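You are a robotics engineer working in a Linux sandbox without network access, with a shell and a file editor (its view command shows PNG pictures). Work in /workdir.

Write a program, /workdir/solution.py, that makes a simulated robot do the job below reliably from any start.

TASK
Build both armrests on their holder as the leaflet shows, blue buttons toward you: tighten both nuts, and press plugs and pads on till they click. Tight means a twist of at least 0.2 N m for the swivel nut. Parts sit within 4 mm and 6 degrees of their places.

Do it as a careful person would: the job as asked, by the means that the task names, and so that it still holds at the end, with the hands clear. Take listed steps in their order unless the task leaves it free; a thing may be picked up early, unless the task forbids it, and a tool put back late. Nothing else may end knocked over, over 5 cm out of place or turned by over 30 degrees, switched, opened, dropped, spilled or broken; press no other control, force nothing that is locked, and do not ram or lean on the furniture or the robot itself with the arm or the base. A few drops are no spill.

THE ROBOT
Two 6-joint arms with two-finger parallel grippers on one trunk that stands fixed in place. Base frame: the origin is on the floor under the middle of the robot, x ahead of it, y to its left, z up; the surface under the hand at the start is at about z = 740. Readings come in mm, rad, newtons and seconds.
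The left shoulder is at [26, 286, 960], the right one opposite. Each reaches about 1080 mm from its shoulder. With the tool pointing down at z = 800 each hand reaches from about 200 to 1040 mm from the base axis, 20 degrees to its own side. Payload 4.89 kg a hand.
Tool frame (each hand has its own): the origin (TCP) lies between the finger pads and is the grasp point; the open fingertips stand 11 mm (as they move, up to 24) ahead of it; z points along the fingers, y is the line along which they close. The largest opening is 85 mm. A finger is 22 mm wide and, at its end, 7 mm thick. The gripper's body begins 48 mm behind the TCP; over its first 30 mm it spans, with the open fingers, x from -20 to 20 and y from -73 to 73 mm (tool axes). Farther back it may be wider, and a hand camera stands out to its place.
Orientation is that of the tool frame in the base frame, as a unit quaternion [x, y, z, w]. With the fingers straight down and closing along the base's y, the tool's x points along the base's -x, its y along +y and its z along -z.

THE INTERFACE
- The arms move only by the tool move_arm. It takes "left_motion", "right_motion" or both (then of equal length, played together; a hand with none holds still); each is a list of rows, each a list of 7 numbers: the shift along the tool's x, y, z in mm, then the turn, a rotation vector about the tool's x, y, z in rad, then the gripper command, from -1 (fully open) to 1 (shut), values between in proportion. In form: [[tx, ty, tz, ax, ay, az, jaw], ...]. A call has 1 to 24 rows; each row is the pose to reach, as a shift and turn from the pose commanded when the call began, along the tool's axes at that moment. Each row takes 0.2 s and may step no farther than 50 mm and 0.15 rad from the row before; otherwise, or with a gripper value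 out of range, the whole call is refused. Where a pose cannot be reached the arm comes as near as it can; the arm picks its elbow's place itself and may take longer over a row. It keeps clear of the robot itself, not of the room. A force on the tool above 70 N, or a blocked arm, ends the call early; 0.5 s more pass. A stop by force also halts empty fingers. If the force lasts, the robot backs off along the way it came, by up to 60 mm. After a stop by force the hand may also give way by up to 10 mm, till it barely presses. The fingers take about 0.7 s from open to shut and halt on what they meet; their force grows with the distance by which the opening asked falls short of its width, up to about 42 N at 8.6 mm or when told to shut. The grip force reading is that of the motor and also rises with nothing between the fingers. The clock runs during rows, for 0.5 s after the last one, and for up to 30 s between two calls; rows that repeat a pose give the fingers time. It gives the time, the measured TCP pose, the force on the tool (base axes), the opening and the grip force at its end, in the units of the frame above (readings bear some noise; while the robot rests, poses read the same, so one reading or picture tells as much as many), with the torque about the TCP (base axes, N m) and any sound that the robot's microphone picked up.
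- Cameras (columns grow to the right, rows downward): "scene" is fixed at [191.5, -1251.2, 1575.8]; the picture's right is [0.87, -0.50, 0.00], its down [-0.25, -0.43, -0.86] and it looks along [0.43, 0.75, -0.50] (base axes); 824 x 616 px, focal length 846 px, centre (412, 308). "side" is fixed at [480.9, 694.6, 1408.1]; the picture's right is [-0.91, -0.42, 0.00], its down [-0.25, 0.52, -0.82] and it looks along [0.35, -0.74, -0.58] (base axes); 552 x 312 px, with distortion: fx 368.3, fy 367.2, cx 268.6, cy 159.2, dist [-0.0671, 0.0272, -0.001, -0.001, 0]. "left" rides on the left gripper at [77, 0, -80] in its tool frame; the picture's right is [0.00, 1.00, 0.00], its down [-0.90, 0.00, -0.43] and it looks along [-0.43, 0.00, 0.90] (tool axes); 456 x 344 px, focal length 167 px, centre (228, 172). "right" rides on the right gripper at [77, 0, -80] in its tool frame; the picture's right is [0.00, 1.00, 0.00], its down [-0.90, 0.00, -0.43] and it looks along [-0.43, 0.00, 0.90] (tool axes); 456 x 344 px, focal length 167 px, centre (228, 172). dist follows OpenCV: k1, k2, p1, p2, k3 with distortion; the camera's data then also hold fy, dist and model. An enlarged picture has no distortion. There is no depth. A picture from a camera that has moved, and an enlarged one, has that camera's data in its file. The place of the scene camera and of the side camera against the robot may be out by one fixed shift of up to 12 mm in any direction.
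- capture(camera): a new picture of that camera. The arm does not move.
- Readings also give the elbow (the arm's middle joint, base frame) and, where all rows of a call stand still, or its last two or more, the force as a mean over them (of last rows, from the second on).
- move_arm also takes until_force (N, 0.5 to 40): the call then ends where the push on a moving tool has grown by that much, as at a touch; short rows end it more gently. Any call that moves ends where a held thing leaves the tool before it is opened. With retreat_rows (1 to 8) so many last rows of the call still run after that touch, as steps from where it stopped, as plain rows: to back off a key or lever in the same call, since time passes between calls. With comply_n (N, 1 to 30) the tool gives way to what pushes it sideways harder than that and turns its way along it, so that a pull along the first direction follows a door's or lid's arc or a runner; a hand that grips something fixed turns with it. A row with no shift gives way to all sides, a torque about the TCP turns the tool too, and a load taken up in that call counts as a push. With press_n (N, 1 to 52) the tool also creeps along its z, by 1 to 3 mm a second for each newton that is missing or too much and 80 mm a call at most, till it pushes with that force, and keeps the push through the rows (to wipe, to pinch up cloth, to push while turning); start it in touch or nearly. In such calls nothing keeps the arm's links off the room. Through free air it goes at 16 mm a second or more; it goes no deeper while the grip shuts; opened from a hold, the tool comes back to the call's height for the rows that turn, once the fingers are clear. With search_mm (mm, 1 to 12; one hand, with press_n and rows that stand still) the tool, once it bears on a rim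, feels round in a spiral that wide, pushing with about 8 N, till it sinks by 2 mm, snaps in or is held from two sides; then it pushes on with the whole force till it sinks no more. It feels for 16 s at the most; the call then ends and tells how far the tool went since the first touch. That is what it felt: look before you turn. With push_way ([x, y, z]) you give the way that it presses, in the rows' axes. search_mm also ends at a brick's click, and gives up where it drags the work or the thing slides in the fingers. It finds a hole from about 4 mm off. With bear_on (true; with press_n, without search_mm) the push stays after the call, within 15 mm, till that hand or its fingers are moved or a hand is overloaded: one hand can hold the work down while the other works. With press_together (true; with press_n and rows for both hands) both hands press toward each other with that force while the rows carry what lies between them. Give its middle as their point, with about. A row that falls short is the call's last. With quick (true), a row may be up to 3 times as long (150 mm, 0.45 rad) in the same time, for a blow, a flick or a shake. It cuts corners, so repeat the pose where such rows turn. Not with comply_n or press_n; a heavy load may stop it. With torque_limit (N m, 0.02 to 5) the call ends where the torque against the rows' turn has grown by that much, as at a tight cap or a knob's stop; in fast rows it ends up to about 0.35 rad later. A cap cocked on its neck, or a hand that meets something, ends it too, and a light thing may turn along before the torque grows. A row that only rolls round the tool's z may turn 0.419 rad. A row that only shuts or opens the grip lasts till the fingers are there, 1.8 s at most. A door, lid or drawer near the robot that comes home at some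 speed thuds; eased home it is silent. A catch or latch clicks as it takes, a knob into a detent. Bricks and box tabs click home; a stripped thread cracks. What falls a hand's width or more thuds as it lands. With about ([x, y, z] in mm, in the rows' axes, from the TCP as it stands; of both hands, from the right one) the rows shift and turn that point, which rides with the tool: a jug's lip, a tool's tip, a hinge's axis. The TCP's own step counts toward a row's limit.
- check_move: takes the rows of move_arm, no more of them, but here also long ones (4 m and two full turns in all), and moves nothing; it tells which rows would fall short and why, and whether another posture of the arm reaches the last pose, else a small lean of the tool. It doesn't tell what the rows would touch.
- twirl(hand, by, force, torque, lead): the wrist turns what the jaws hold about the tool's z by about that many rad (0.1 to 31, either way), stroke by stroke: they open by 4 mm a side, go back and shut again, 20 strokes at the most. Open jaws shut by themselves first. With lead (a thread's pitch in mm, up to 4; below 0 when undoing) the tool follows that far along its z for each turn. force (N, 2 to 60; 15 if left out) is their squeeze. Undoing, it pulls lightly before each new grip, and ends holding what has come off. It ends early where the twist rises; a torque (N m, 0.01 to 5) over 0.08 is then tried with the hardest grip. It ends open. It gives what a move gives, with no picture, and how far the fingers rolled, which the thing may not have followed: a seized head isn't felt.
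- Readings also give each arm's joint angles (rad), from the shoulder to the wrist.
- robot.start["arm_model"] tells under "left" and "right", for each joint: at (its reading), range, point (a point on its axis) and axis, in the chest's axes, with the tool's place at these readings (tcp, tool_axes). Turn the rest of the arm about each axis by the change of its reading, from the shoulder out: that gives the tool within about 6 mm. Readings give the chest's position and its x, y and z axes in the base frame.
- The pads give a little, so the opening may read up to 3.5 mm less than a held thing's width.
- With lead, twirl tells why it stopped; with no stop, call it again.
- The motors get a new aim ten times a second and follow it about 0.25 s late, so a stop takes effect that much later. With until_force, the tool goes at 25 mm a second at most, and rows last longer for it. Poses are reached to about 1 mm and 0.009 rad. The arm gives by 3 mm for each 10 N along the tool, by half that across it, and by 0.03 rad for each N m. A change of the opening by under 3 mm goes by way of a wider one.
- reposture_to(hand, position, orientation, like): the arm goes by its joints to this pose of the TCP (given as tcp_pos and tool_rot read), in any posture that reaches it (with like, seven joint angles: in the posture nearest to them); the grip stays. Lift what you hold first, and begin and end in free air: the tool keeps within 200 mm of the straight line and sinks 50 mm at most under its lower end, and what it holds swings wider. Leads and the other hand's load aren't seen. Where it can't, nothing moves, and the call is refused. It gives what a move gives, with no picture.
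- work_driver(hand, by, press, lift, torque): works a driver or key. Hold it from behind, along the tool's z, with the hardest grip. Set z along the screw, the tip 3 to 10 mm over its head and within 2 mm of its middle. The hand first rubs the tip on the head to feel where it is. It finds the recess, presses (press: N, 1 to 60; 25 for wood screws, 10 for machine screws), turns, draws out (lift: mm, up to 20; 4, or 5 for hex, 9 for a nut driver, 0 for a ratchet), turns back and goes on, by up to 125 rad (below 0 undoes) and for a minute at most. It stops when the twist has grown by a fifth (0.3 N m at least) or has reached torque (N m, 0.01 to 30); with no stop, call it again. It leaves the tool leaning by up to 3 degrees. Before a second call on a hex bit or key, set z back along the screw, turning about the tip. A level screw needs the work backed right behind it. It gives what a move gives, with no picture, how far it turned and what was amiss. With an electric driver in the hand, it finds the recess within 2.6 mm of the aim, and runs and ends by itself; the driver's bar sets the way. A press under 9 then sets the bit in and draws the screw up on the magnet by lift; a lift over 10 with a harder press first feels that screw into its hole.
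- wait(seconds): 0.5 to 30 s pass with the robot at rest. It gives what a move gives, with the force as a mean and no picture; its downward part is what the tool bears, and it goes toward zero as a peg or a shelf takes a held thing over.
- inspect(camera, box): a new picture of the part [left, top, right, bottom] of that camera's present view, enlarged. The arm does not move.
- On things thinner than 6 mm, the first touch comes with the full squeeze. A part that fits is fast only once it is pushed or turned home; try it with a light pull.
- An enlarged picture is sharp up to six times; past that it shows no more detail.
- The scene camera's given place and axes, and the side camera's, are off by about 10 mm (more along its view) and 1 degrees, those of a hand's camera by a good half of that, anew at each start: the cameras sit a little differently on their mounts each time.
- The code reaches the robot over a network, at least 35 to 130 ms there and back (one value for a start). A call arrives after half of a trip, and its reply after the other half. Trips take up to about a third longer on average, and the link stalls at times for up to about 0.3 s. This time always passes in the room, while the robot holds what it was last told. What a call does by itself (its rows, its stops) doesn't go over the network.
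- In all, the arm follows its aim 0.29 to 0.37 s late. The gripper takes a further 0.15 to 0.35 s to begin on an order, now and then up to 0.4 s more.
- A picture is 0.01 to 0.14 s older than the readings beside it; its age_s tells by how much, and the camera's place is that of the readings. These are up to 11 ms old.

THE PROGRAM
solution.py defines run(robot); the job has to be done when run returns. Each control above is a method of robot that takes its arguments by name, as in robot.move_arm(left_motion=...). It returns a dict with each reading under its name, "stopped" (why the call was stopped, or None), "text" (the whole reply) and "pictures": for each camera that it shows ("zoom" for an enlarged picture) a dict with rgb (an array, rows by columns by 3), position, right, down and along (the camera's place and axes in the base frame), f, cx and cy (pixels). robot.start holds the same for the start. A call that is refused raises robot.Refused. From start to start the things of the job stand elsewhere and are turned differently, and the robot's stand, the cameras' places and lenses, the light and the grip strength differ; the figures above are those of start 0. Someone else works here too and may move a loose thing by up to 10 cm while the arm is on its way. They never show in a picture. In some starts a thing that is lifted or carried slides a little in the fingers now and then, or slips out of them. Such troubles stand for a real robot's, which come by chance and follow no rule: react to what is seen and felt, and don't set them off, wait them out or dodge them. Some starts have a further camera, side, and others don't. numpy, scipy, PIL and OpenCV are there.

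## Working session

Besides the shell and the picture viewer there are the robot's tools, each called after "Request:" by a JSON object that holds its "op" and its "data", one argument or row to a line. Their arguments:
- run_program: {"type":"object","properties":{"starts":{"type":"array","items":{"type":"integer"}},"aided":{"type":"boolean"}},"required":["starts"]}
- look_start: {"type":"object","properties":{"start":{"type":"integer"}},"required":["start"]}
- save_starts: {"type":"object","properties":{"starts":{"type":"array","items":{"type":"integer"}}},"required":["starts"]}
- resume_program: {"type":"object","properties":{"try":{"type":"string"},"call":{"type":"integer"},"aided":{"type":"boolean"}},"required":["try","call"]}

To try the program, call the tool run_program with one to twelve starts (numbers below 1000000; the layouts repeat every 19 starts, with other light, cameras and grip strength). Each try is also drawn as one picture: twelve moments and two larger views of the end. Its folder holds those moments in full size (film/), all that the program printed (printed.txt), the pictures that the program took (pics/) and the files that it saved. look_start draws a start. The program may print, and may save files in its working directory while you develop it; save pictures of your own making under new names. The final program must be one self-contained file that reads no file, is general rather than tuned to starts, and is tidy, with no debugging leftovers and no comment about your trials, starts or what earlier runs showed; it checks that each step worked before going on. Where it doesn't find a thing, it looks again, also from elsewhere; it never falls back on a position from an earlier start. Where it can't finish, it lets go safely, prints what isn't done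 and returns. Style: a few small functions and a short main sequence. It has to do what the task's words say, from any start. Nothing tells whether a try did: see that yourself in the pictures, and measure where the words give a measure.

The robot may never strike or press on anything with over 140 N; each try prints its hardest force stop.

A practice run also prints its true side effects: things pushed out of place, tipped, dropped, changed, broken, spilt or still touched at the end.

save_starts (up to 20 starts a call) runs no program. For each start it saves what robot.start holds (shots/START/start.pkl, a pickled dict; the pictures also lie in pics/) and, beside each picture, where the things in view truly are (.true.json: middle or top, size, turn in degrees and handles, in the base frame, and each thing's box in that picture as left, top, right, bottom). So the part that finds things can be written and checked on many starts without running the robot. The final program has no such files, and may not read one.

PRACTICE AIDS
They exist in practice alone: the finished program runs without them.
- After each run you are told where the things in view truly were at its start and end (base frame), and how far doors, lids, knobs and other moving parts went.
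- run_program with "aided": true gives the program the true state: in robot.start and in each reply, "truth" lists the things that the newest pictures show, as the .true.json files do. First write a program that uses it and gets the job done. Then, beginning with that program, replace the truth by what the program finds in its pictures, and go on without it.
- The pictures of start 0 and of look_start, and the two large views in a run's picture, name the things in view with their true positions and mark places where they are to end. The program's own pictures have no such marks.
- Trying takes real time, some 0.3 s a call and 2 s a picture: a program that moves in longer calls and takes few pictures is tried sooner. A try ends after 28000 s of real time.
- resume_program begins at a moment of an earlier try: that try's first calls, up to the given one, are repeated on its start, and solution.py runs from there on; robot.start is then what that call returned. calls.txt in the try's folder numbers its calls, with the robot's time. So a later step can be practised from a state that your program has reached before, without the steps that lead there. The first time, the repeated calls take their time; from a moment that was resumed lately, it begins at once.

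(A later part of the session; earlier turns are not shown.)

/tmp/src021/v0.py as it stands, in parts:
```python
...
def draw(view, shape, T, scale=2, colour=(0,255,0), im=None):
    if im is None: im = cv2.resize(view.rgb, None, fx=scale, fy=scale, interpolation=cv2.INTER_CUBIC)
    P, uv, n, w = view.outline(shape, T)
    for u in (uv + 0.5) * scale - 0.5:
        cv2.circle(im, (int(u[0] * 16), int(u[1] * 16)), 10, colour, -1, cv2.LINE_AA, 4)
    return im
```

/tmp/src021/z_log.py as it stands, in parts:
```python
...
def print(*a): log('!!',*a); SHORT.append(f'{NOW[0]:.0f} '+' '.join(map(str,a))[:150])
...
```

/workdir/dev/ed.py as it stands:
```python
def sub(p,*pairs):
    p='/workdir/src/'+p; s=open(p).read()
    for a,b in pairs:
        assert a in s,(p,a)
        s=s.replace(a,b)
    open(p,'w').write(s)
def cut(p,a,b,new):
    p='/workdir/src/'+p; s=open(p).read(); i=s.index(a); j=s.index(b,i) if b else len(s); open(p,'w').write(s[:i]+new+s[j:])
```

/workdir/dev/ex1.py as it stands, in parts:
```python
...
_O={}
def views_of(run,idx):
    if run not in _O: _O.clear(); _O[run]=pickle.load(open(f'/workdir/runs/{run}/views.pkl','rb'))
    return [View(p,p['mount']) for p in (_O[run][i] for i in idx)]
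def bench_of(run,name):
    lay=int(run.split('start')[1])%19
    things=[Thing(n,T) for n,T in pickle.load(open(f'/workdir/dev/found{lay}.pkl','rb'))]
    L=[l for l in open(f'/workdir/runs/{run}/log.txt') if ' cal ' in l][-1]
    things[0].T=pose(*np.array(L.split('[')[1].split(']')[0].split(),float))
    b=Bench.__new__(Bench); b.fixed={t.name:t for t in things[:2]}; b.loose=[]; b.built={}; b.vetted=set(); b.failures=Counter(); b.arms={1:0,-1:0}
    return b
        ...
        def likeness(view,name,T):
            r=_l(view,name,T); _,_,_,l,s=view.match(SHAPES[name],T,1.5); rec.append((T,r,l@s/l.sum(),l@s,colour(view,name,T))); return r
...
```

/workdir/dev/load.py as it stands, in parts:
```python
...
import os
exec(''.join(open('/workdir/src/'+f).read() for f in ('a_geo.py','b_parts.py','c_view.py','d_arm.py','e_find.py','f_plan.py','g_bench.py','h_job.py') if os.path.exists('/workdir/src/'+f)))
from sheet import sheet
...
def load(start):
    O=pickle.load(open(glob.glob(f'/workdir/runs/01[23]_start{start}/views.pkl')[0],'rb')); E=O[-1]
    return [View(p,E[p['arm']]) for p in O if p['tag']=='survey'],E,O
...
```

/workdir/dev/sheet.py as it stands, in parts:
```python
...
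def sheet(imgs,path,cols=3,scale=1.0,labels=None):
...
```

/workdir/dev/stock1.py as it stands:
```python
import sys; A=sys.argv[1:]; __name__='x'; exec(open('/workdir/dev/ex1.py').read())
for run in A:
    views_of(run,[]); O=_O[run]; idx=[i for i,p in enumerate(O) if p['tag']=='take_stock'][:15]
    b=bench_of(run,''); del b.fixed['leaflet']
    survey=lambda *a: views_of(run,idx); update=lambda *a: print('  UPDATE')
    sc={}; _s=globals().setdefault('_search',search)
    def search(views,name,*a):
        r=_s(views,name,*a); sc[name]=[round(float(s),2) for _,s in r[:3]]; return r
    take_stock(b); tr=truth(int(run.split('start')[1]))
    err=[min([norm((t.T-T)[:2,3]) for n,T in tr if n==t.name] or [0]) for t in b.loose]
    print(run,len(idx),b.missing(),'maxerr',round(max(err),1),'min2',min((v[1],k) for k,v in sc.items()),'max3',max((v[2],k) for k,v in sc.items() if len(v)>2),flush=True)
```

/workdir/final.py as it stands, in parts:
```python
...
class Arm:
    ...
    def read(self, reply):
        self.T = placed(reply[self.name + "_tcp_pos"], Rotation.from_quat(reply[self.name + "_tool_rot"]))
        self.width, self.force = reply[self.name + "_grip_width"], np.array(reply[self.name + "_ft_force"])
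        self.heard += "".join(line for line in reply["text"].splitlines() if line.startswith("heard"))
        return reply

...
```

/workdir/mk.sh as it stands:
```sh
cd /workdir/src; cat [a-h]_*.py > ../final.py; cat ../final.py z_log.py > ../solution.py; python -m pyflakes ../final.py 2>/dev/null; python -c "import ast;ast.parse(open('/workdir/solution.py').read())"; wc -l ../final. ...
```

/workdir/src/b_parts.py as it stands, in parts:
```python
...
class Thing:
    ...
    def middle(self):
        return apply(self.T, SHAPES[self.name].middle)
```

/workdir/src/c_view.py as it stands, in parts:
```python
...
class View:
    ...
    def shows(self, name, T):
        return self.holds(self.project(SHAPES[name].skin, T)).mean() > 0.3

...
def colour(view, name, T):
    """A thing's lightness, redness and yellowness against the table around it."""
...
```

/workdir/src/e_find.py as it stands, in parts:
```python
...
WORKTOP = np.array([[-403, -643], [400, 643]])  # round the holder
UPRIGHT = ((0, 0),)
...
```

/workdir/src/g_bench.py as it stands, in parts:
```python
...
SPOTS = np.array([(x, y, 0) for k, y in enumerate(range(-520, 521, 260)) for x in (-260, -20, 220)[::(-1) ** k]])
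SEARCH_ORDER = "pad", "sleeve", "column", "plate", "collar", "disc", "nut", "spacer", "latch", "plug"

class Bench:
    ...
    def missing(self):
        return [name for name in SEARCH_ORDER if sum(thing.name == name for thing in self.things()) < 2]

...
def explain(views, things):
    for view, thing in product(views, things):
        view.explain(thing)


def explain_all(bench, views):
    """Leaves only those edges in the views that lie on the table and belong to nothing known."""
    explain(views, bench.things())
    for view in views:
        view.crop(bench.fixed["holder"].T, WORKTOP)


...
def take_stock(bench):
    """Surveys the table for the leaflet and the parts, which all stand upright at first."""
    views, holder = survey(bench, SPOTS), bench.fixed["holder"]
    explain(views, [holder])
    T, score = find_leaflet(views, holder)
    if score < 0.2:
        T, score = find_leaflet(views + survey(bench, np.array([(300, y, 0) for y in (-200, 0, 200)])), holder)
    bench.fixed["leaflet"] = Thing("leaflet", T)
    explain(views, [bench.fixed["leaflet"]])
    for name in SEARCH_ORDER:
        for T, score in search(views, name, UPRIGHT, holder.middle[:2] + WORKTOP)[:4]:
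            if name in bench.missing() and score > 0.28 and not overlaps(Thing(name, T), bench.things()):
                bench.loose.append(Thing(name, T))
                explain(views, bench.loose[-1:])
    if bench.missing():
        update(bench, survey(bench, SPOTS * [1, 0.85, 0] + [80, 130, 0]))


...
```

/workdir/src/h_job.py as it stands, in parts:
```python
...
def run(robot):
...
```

```bash
cd /workdir; export OMP_NUM_THREADS=1 OPENBLAS_NUM_THREADS=1; sed -i "s/if p\['tag'\]=='take_stock'\]/if p['tag'] in ('take_stock','run') and p['t']>40]/" dev/stock1.py
(python dev/stock1.py $(ls runs | grep "^021\|^019_start9") > /tmp/s1.txt 2>&1 &  python dev/stock1.py $(ls runs | grep "^020\|^019_start10[0-3]") > /tmp/s2.txt 2>&1; wait); cat /tmp/s1.txt /tmp/s2.txt
```

```text
019_start96 15 [] maxerr 631.3 min2 (0.36, 'plate') max3 (0.31, 'plug')
019_start98 15 [] maxerr 948.9 min2 (0.37, 'plug') max3 (0.28, 'column')
019_start99 15 [] maxerr 685.6 min2 (0.33, 'column') max3 (0.26, 'plug')
021_start116 15 [] maxerr 936.9 min2 (0.42, 'plug') max3 (0.33, 'plug')
021_start117 15 [] maxerr 948.9 min2 (0.46, 'plate') max3 (0.32, 'plug')
021_start119 15 [] maxerr 548.6 min2 (0.33, 'plug') max3 (0.4, 'pad')
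021_start122 15 [] maxerr 439.2 min2 (0.38, 'plug') max3 (0.45, 'column')
021_start123 15 [] maxerr 438.4 min2 (0.4, 'plug') max3 (0.3, 'plug')
021_start125 15 [] maxerr 633.1 min2 (0.41, 'plug') max3 (0.33, 'column')
  UPDATE
021_start127 15 ['plate'] maxerr 747.0 min2 (0.18, 'plate') max3 (0.32, 'plug')
  UPDATE
021_start128 15 ['pad'] maxerr 508.3 min2 (0.25, 'pad') max3 (0.28, 'plug')
021_start129 15 [] maxerr 461.3 min2 (0.37, 'plug') max3 (0.31, 'column')
021_start130 15 [] maxerr 768.9 min2 (0.4, 'plug') max3 (0.29, 'plug')
021_start131 15 [] maxerr 618.7 min2 (0.4, 'plug') max3 (0.24, 'nut')
021_start132 15 [] maxerr 483.8 min2 (0.39, 'plug') max3 (0.3, 'column')
019_start100 15 [] maxerr 549.3 min2 (0.42, 'plate') max3 (0.41, 'column')
019_start101 15 [] maxerr 873.1 min2 (0.37, 'collar') max3 (0.24, 'plug')
019_start102 15 [] maxerr 670.8 min2 (0.49, 'plate') max3 (0.34, 'plug')
019_start103 15 [] maxerr 439.8 min2 (0.41, 'plate') max3 (0.36, 'column')
020_start1 15 [] maxerr 631.7 min2 (0.42, 'column') max3 (0.39, 'plate')
  UPDATE
020_start13 15 ['plate'] maxerr 746.7 min2 (0.18, 'plate') max3 (0.38, 'column')
020_start14 15 [] maxerr 509.4 min2 (0.41, 'plug') max3 (0.3, 'plug')
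020_start15 15 [] maxerr 461.6 min2 (0.45, 'plug') max3 (0.36, 'plug')
020_start17 15 [] maxerr 617.8 min2 (0.44, 'plate') max3 (0.29, 'plug')
020_start18 15 [] maxerr 483.9 min2 (0.42, 'plug') max3 (0.29, 'plug')
  UPDATE
020_start2 15 ['plate'] maxerr 936.8 min2 (0.19, 'plate') max3 (0.32, 'plug')
020_start3 15 [] maxerr 949.0 min2 (0.45, 'plug') max3 (0.42, 'column')
  UPDATE
020_start4 15 ['column'] maxerr 685.4 min2 (0.27, 'column') max3 (0.35, 'collar')
020_start5 15 [] maxerr 548.0 min2 (0.44, 'plug') max3 (0.46, 'pad')
020_start6 15 [] maxerr 873.5 min2 (0.47, 'plug') max3 (0.3, 'plug')
020_start9 15 [] maxerr 438.9 min2 (0.41, 'plug') max3 (0.32, 'plug')
```

```bash
cd /workdir; export OMP_NUM_THREADS=1 OPENBLAS_NUM_THREADS=1; python - <<'E'
s=open('dev/stock1.py').read()
s=s.replace("sc[name]=[round(float(s),2) for _,s in r[:3]]","sc[name]=r[:3]")
i=s.index("    err=")
s=s[:i]+'''    lay=[Thing(n,T) for n,T in pickle.load(open(f'/workdir/dev/found{int(run.split("start")[1])%19}.pkl','rb'))]
    err=max((round(min(norm(t.middle-o.middle) for o in lay if o.name==t.name)),t.name) for t in b.loose)
    def near(n,T): o=min(lay,key=lambda o:norm((o.middle-Thing(n,T).middle)[:2])); return o.name,round(norm((o.middle-Thing(n,T).middle)[:2]))
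    print(run,b.missing(),err,[(k,round(float(v[1][1]),2),round(float(v[2][1]),2),near(k,v[2][0])) for k,v in sc.items() if len(v)>2 and v[2][1]>0.27],flush=True)
'''
open('dev/stock1.py','w').write(s)
E
(python dev/stock1.py $(ls runs | grep "^021") > /tmp/s1.txt 2>&1 &  python dev/stock1.py $(ls runs | grep "^020") > /tmp/s2.txt 2>&1; wait); cat /tmp/s1.txt /tmp/s2.txt
```

```text
021_start116 [] (1, 'spacer') [('plug', 0.42, 0.33, ('nut', 270))]
021_start117 [] (1, 'spacer') [('pad', 0.64, 0.28, ('pad', 64)), ('column', 0.56, 0.32, ('plug', 52)), ('plug', 0.46, 0.32, ('disc', 326))]
021_start119 [] (3, 'latch') [('pad', 0.72, 0.4, ('pad', 63)), ('column', 0.58, 0.34, ('column', 52)), ('plug', 0.33, 0.29, ('collar', 369))]
021_start122 [] (2, 'pad') [('column', 0.52, 0.45, ('column', 54)), ('plug', 0.38, 0.29, ('latch', 364))]
021_start123 [] (1, 'spacer') [('plug', 0.4, 0.3, ('disc', 342))]
021_start125 [] (1, 'spacer') [('column', 0.48, 0.33, ('column', 53)), ('plug', 0.41, 0.28, ('column', 438))]
  UPDATE
021_start127 ['plate'] (3, 'nut') [('pad', 0.54, 0.3, ('pad', 43)), ('plug', 0.43, 0.32, ('latch', 364))]
  UPDATE
021_start128 ['pad'] (3, 'pad') [('plug', 0.42, 0.28, ('disc', 374))]
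021_start129 [] (3, 'column') [('column', 0.46, 0.31, ('column', 53)), ('plug', 0.37, 0.3, ('column', 389))]
021_start130 [] (2, 'nut') [('plug', 0.4, 0.29, ('sleeve', 333))]
021_start131 [] (1, 'spacer') []
021_start132 [] (2, 'plate') [('column', 0.51, 0.3, ('column', 54)), ('plug', 0.39, 0.27, ('spacer', 309))]
020_start1 [] (1, 'spacer') [('plate', 0.57, 0.39, ('plate', 37))]
  UPDATE
020_start13 ['plate'] (2, 'sleeve') [('column', 0.51, 0.38, ('column', 53)), ('plug', 0.38, 0.34, ('latch', 365))]
020_start14 [] (2, 'sleeve') [('plug', 0.41, 0.3, ('disc', 374))]
020_start15 [] (2, 'column') [('plug', 0.45, 0.36, ('column', 398))]
020_start17 [] (1, 'spacer') [('plug', 0.44, 0.29, ('disc', 350))]
020_start18 [] (2, 'collar') [('column', 0.51, 0.28, ('column', 54)), ('plug', 0.42, 0.29, ('spacer', 310))]
  UPDATE
020_start2 ['plate'] (1, 'spacer') [('plug', 0.4, 0.32, ('nut', 271))]
020_start3 [] (2, 'nut') [('pad', 0.72, 0.35, ('pad', 55)), ('column', 0.61, 0.42, ('plug', 52)), ('plug', 0.45, 0.32, ('disc', 332))]
  UPDATE
020_start4 ['column'] (1, 'spacer') [('collar', 0.48, 0.35, ('column', 21)), ('plug', 0.47, 0.31, ('plate', 429))]
020_start5 [] (2, 'latch') [('pad', 0.75, 0.46, ('pad', 60)), ('column', 0.57, 0.45, ('column', 52)), ('plug', 0.44, 0.3, ('collar', 368))]
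020_start6 [] (1, 'spacer') [('plug', 0.47, 0.3, ('disc', 353))]
020_start9 [] (1, 'spacer') [('plug', 0.41, 0.32, ('disc', 341))]
```

```bash
cd /workdir; export OMP_NUM_THREADS=1 OPENBLAS_NUM_THREADS=1; python - <<'E'
exec(open('dev/ed.py').read())
sub('g_bench.py',('''    explain(views, [bench.fixed["leaflet"]])
''','''    explain_all(bench, views)
'''))
s=open('dev/stock1.py').read()
s=s.replace("near(k,v[2][0]))","near(k,v[2][0]),(inv(lay[0].T)@v[2][0])[:2,3].round().tolist())").replace("v[2][1]>0.27","v[2][1]>0.22 and near(k,v[2][0])[1]>70")
open('dev/stock1.py','w').write(s)
E
(python dev/stock1.py $(ls runs | grep "^021") > /tmp/s1.txt 2>&1 &  python dev/stock1.py $(ls runs | grep "^020") > /tmp/s2.txt 2>&1; wait); cat /tmp/s1.txt /tmp/s2.txt
```

```text
021_start116 [] (1, 'spacer') []
021_start117 [] (1, 'spacer') [('sleeve', 0.55, 0.24, ('sleeve', 74), [103.0, 443.0])]
021_start119 [] (3, 'latch') []
021_start122 [] (2, 'pad') []
021_start123 [] (1, 'spacer') [('pad', 0.58, 0.37, ('sleeve', 76), [330.0, -413.0])]
021_start125 [] (1, 'spacer') []
  UPDATE
021_start127 ['plate'] (3, 'nut') []
  UPDATE
021_start128 ['pad'] (3, 'pad') []
021_start129 [] (3, 'column') []
021_start130 [] (2, 'nut') []
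021_start131 [] (1, 'spacer') []
021_start132 [] (4, 'column') []
020_start1 [] (1, 'spacer') []
  UPDATE
020_start13 ['plate'] (2, 'sleeve') []
020_start14 [] (2, 'sleeve') [('pad', 0.58, 0.31, ('sleeve', 71), [253.0, 436.0])]
020_start15 [] (2, 'column') [('sleeve', 0.58, 0.22, ('sleeve', 74), [-169.0, -416.0])]
020_start17 [] (1, 'spacer') []
020_start18 [] (2, 'collar') []
  UPDATE
020_start2 ['plate'] (1, 'spacer') []
020_start3 [] (2, 'nut') [('sleeve', 0.59, 0.23, ('sleeve', 75), [104.0, 444.0])]
  UPDATE
020_start4 ['column'] (1, 'spacer') []
020_start5 [] (2, 'latch') []
020_start6 [] (1, 'spacer') []
020_start9 [] (1, 'spacer') []
```

```bash
cd /workdir; export OMP_NUM_THREADS=1 OPENBLAS_NUM_THREADS=1; cat > dev/stock2.py <<'E'
import sys; A=sys.argv[1:]; __name__='x'; exec(open('/workdir/dev/ex1.py').read())
ims=[];lab=[]
for run,name in zip(A[::2],A[1::2]):
    views_of(run,[]); O=_O[run]; idx=[i for i,p in enumerate(O) if p['tag'] in ('take_stock','run') and p['t']>40][:15]
    b=bench_of(run,''); vs=views_of(run,idx); explain_all(b,vs)
    for T,s in search(vs,name,UPRIGHT,b.fixed['holder'].middle[:2]+WORKTOP)[:3]:
        v=max((v for v in vs if v.shows(name,T)),key=lambda v:likeness(v,name,T))
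        ims.append(draw(v,name,T,im=(v.rgb*(0.5+0.5*v.unknown[...,None])).astype(np.uint8))); lab.append(f'{s:.2f} {colour(v,name,T).round(2).tolist()}')
sheet(ims,'/workdir/pics/a.png',3,1,lab)
E
python dev/stock2.py 021_start123 pad 021_start128 pad 021_start127 plate
```

```text
(no output)
```

View /workdir/pics/a.png

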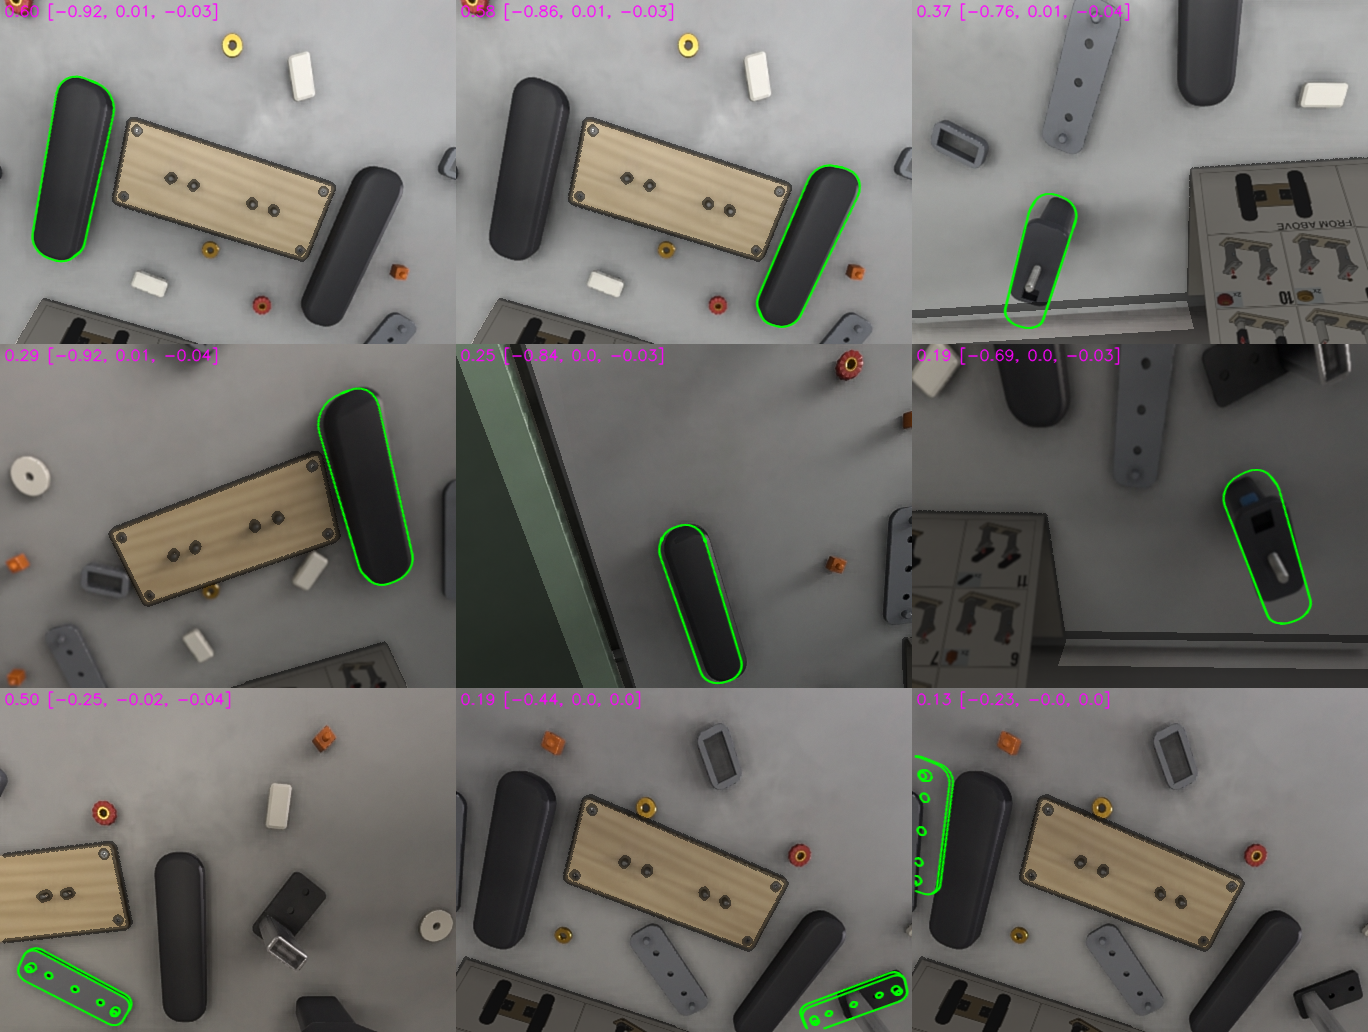

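```bash
cd /workdir; export OMP_NUM_THREADS=1 OPENBLAS_NUM_THREADS=1; python - <<'E'
exec(open('dev/ed.py').read())
sub('g_bench.py',('"pad", "sleeve", "column"','"sleeve", "pad", "column"'))
s=open('dev/stock1.py').read()
s=s.replace("v[2][1]>0.22 and near(k,v[2][0])[1]>70","v[2][1]>0.2 and near(k,v[2][0])[0]!=k")
open('dev/stock1.py','w').write(s)
E
(python dev/stock1.py $(ls runs | grep "^021\|^019_start9") > /tmp/s1.txt 2>&1 &  python dev/stock1.py $(ls runs | grep "^020\|^019_start10[0-3]") > /tmp/s2.txt 2>&1; wait); cat /tmp/s1.txt /tmp/s2.txt
```

```text
019_start96 [] (1, 'spacer') [('sleeve', 0.53, 0.2, ('pad', 60), [3.0, -192.0])]
019_start98 [] (1, 'spacer') [('collar', 0.4, 0.2, ('plug', 2), [-46.0, 427.0])]
019_start99 [] (2, 'spacer') [('sleeve', 0.47, 0.22, ('pad', 47), [-2.0, -205.0])]
021_start116 [] (1, 'spacer') [('sleeve', 0.52, 0.26, ('pad', 48), [-2.0, -198.0]), ('collar', 0.54, 0.23, ('plug', 1), [42.0, 269.0])]
021_start117 [] (1, 'spacer') [('column', 0.56, 0.32, ('plug', 52), [-47.0, -194.0]), ('collar', 0.49, 0.25, ('plug', 1), [-45.0, 427.0])]
021_start119 [] (3, 'latch') [('nut', 0.59, 0.22, ('latch', 4), [146.0, 90.0])]
021_start122 [] (2, 'pad') [('sleeve', 0.49, 0.31, ('pad', 42), [99.0, 210.0]), ('collar', 0.44, 0.23, ('plug', 0), [-135.0, 116.0])]
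021_start123 [] (1, 'spacer') [('sleeve', 0.57, 0.24, ('pad', 44), [-7.0, -197.0]), ('nut', 0.56, 0.22, ('latch', 3), [25.0, 251.0])]
021_start125 [] (1, 'spacer') [('collar', 0.45, 0.22, ('plug', 2), [79.0, 501.0]), ('nut', 0.56, 0.2, ('latch', 4), [71.0, -63.0])]
  UPDATE
021_start127 ['plate'] (3, 'nut') [('sleeve', 0.53, 0.28, ('pad', 28), [75.0, -209.0]), ('collar', 0.42, 0.21, ('plug', 2), [-67.0, 319.0]), ('nut', 0.55, 0.21, ('latch', 1), [-87.0, -169.0])]
  UPDATE
021_start128 ['pad'] (3, 'pad') [('column', 0.44, 0.22, ('collar', 29), [-210.0, 28.0]), ('collar', 0.44, 0.23, ('plug', 3), [126.0, -81.0]), ('nut', 0.49, 0.25, ('latch', 5), [-49.0, -248.0])]
021_start129 [] (3, 'column') [('sleeve', 0.59, 0.26, ('pad', 52), [-10.0, -203.0]), ('collar', 0.45, 0.2, ('plug', 1), [139.0, 387.0])]
021_start130 [] (2, 'nut') [('sleeve', 0.54, 0.28, ('pad', 61), [-1.0, -255.0]), ('collar', 0.49, 0.2, ('plug', 1), [178.0, 369.0])]
021_start131 [] (1, 'spacer') [('sleeve', 0.53, 0.37, ('pad', 50), [28.0, -214.0]), ('collar', 0.52, 0.23, ('plug', 1), [-75.0, -412.0]), ('nut', 0.6, 0.24, ('latch', 3), [93.0, 8.0])]
021_start132 [] (4, 'column') [('sleeve', 0.6, 0.21, ('pad', 36), [97.0, 213.0])]
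019_start100 [] (2, 'plug') []
019_start101 [] (1, 'spacer') [('sleeve', 0.62, 0.28, ('pad', 38), [-27.0, -206.0]), ('collar', 0.37, 0.22, ('plug', 0), [-80.0, -37.0]), ('nut', 0.5, 0.2, ('latch', 4), [44.0, -446.0])]
019_start102 [] (2, 'plug') [('sleeve', 0.66, 0.31, ('pad', 45), [-95.0, 242.0]), ('pad', 0.7, 0.25, ('nut', 92), [135.0, -9.0]), ('collar', 0.54, 0.3, ('plug', 3), [3.0, -425.0])]
019_start103 [] (1, 'spacer') [('sleeve', 0.48, 0.22, ('column', 15), [29.0, -472.0])]
020_start1 [] (1, 'spacer') [('sleeve', 0.55, 0.31, ('pad', 26), [72.0, -185.0]), ('collar', 0.56, 0.2, ('plug', 1), [-66.0, -332.0])]
  UPDATE
020_start13 ['plate'] (2, 'sleeve') [('sleeve', 0.54, 0.28, ('pad', 59), [-1.0, -203.0]), ('collar', 0.42, 0.23, ('plug', 1), [-67.0, 320.0])]
020_start14 [] (2, 'sleeve') [('sleeve', 0.5, 0.26, ('pad', 64), [44.0, -521.0]), ('column', 0.55, 0.22, ('collar', 31), [-208.0, 26.0]), ('collar', 0.47, 0.21, ('plug', 2), [76.0, 83.0]), ('nut', 0.58, 0.23, ('latch', 5), [92.0, -353.0])]
020_start15 [] (2, 'column') [('collar', 0.52, 0.21, ('plug', 1), [138.0, 388.0]), ('nut', 0.59, 0.21, ('latch', 3), [-84.0, -85.0])]
020_start17 [] (1, 'spacer') [('sleeve', 0.5, 0.36, ('pad', 25), [98.0, -213.0]), ('collar', 0.49, 0.24, ('plug', 2), [-186.0, 198.0]), ('nut', 0.55, 0.23, ('latch', 4), [-72.0, -112.0])]
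020_start18 [] (2, 'collar') [('collar', 0.52, 0.23, ('plug', 0), [124.0, -22.0])]
  UPDATE
020_start2 ['plate'] (1, 'spacer') [('sleeve', 0.54, 0.22, ('pad', 47), [-2.0, -197.0]), ('collar', 0.43, 0.2, ('plug', 0), [40.0, 270.0])]
020_start3 [] (2, 'nut') [('column', 0.61, 0.42, ('plug', 52), [-47.0, -194.0]), ('collar', 0.52, 0.21, ('plug', 1), [-45.0, 427.0])]
  UPDATE
020_start4 ['column'] (1, 'spacer') [('collar', 0.48, 0.35, ('column', 21), [5.0, -534.0])]
020_start5 [] (2, 'latch') [('collar', 0.5, 0.21, ('plug', 2), [-39.0, 371.0])]
020_start6 [] (1, 'spacer') [('sleeve', 0.77, 0.33, ('pad', 39), [-27.0, -209.0]), ('collar', 0.51, 0.24, ('plug', 0), [-80.0, -37.0])]
020_start9 [] (1, 'spacer') [('sleeve', 0.65, 0.28, ('pad', 44), [-6.0, -198.0])]
```

```bash
cd /workdir; export OMP_NUM_THREADS=1 OPENBLAS_NUM_THREADS=1; bash mk.sh; (N=6 python dev/plan3.py sleeve column > /tmp/s1.txt 2>&1 &  python dev/plan2.py 13 14 18 2 5 9 > /tmp/s2.txt 2>&1; wait); cut -c1-330 /tmp/s1.txt; cut -c1-400 /tmp/s2.txt
```

```text
1415 ../final.py
sleeve (0, 92.6)  | -236,414 c33 w58 L43/50 t0 d0 | 72,413 c38 w58 L33/60 t0 d0 | 239,355 c37 w58 L33/60 t0 d0 | 128,-451 c32 w58 L33/60 t0 d0 | 38,-427 c32 w58 L33/60 t0 d-0 | -125,404 c32 w58 L33/60 t0 d0 6s
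sleeve (0, -92.6)  | 110,-149 c34 w58 L33/60 t0 d0 | -38,-218 c32 w58 L33/60 t0 d0 | -14,303 c34 w58 L33/60 t0 d-0 | 306,-299 c42 w8 L33/60 t0 d0 | 3,513 c32 w58 L33/60 t0 d0 | 341,259 NONE 7s
sleeve (101.6, 0)  | 98,-512 c26 w46 L72/30 t0 d0 | 29,225 shove [ 50. -87.] L20 2s | 229,444 shove [77. 64.] L20 2s | 15,413 c27 w46 L42/60 t0 d0 | -101,119 c26 w46 L42/60 t0 d0 | 128,-190 shove [50.  0.] L0 2s 11s
sleeve (-101.6, 0)  | 118,368 shove [50. 87.] L20 2s | -48,222 c28 w36 L32/70 t0 d0 | 72,-316 c27 w46 L42/60 t0 d0 | 128,480 c27 w46 L42/60 t0 d0 | -21,336 c26 w46 L42/60 t0 d0 | 91,292 c26 w46 L42/60 t0 d-0 6s
column (93, 0)  | 87,283 shove [-50.  87.] L0 1s | 423,-346 NONE | -37,-506 c26 w20 L33/60 t0 d-0 | 143,181 c39 w20 L23/70 t0 d0 | -120,-122 c26 w20 L33/60 t0 d0 | -164,260 c26 w20 L23/70 t0 d0 10s
column (-93, 0)  | -20,321 c25 w20 L23/70 t0 d-0 | 221,-232 NONE | -234,-141 c25 w20 L23/70 t0 d0 | 215,-425 c27 w20 L23/70 t0 d-0 | -217,219 c25 w20 L23/70 t0 d0 | 104,323 c26 w20 L23/70 t0 d0 6s
column (0, -95)  | -151,-534 c30 w40 L45/50 t0 d0 | 277,-335 shove [ 77. -64.] L40 2s | 194,361 shove [17. 98.] L20 2s | -61,179 c52 w40 L26/70 t0 d0 | 240,-253 shove [100.   0.] L20 1s | -104,-446 c30 w40 L45/50 t0 d0 9s
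column (0, 121)  | 140,-195 c37 w40 L51/70 t0 d-0 | 231,-323 c53 w40 L52/70 t0 d0 | 177,376 c38 w40 L51/70 t0 d0 | -80,-538 c36 w40 L51/70 t0 d0 | 161,-443 c36 w40 L51/70 t0 d0 | 32,383 c36 w40 L51/70 t0 d0 9s
13  >plat14(w48 L0/0)[622. 196.] >spac7(w22 L5/5)[ 647. -231.] >spac16(w22 L0/0)[621. -82.] >nut5(w26 L0/0)[599. 122.] xcol slee18(w8 L0/0) 62s
14  >spac19(w22 L0/0)[620.  -3.] >pad11(w58 L0/0)[678. 477.] >slee19(w46 L40/40)[ 688. -409.] 49s
18  >colu29(w40 L30/30)[ 788. -631.] >spac6(w22 L0/0)[ 571. -182.] >pad11(w58 L0/0)[574.  74.] xcol xplu xlat xnut xpad 52s
2  >pad11(w58 L0/0)[ 550. -101.] >pad9(w58 L0/0)[624. 149.] xcol >plat24(w48 L20/20)[796.  98.] xpad 83s
5  >latc14(w16 L20/20)[ 780. -321.] >spac7(w22 L5/5)[696. 196.] >nut15(w26 L0/0)[ 625. -151.] >pad12(w58 L0/0)[ 602. -424.] xcol latc23(w16 L10/10) >spac16(w22 L10/10)[ 846. -329.] xnut 94s
9  >spac7(w22 L0/0)[571.  -4.] >pad6(w58 L0/0)[ 576. -524.] >pad11(w58 L0/0)[751. 276.] xcol xplu xspa 38s
```

```bash
cd /workdir; bash mk.sh; grep -c DROP solution.py; rm -rf /tmp/src022; cp -r src /tmp/src022
```

```text
1415 ../final.py
0
```

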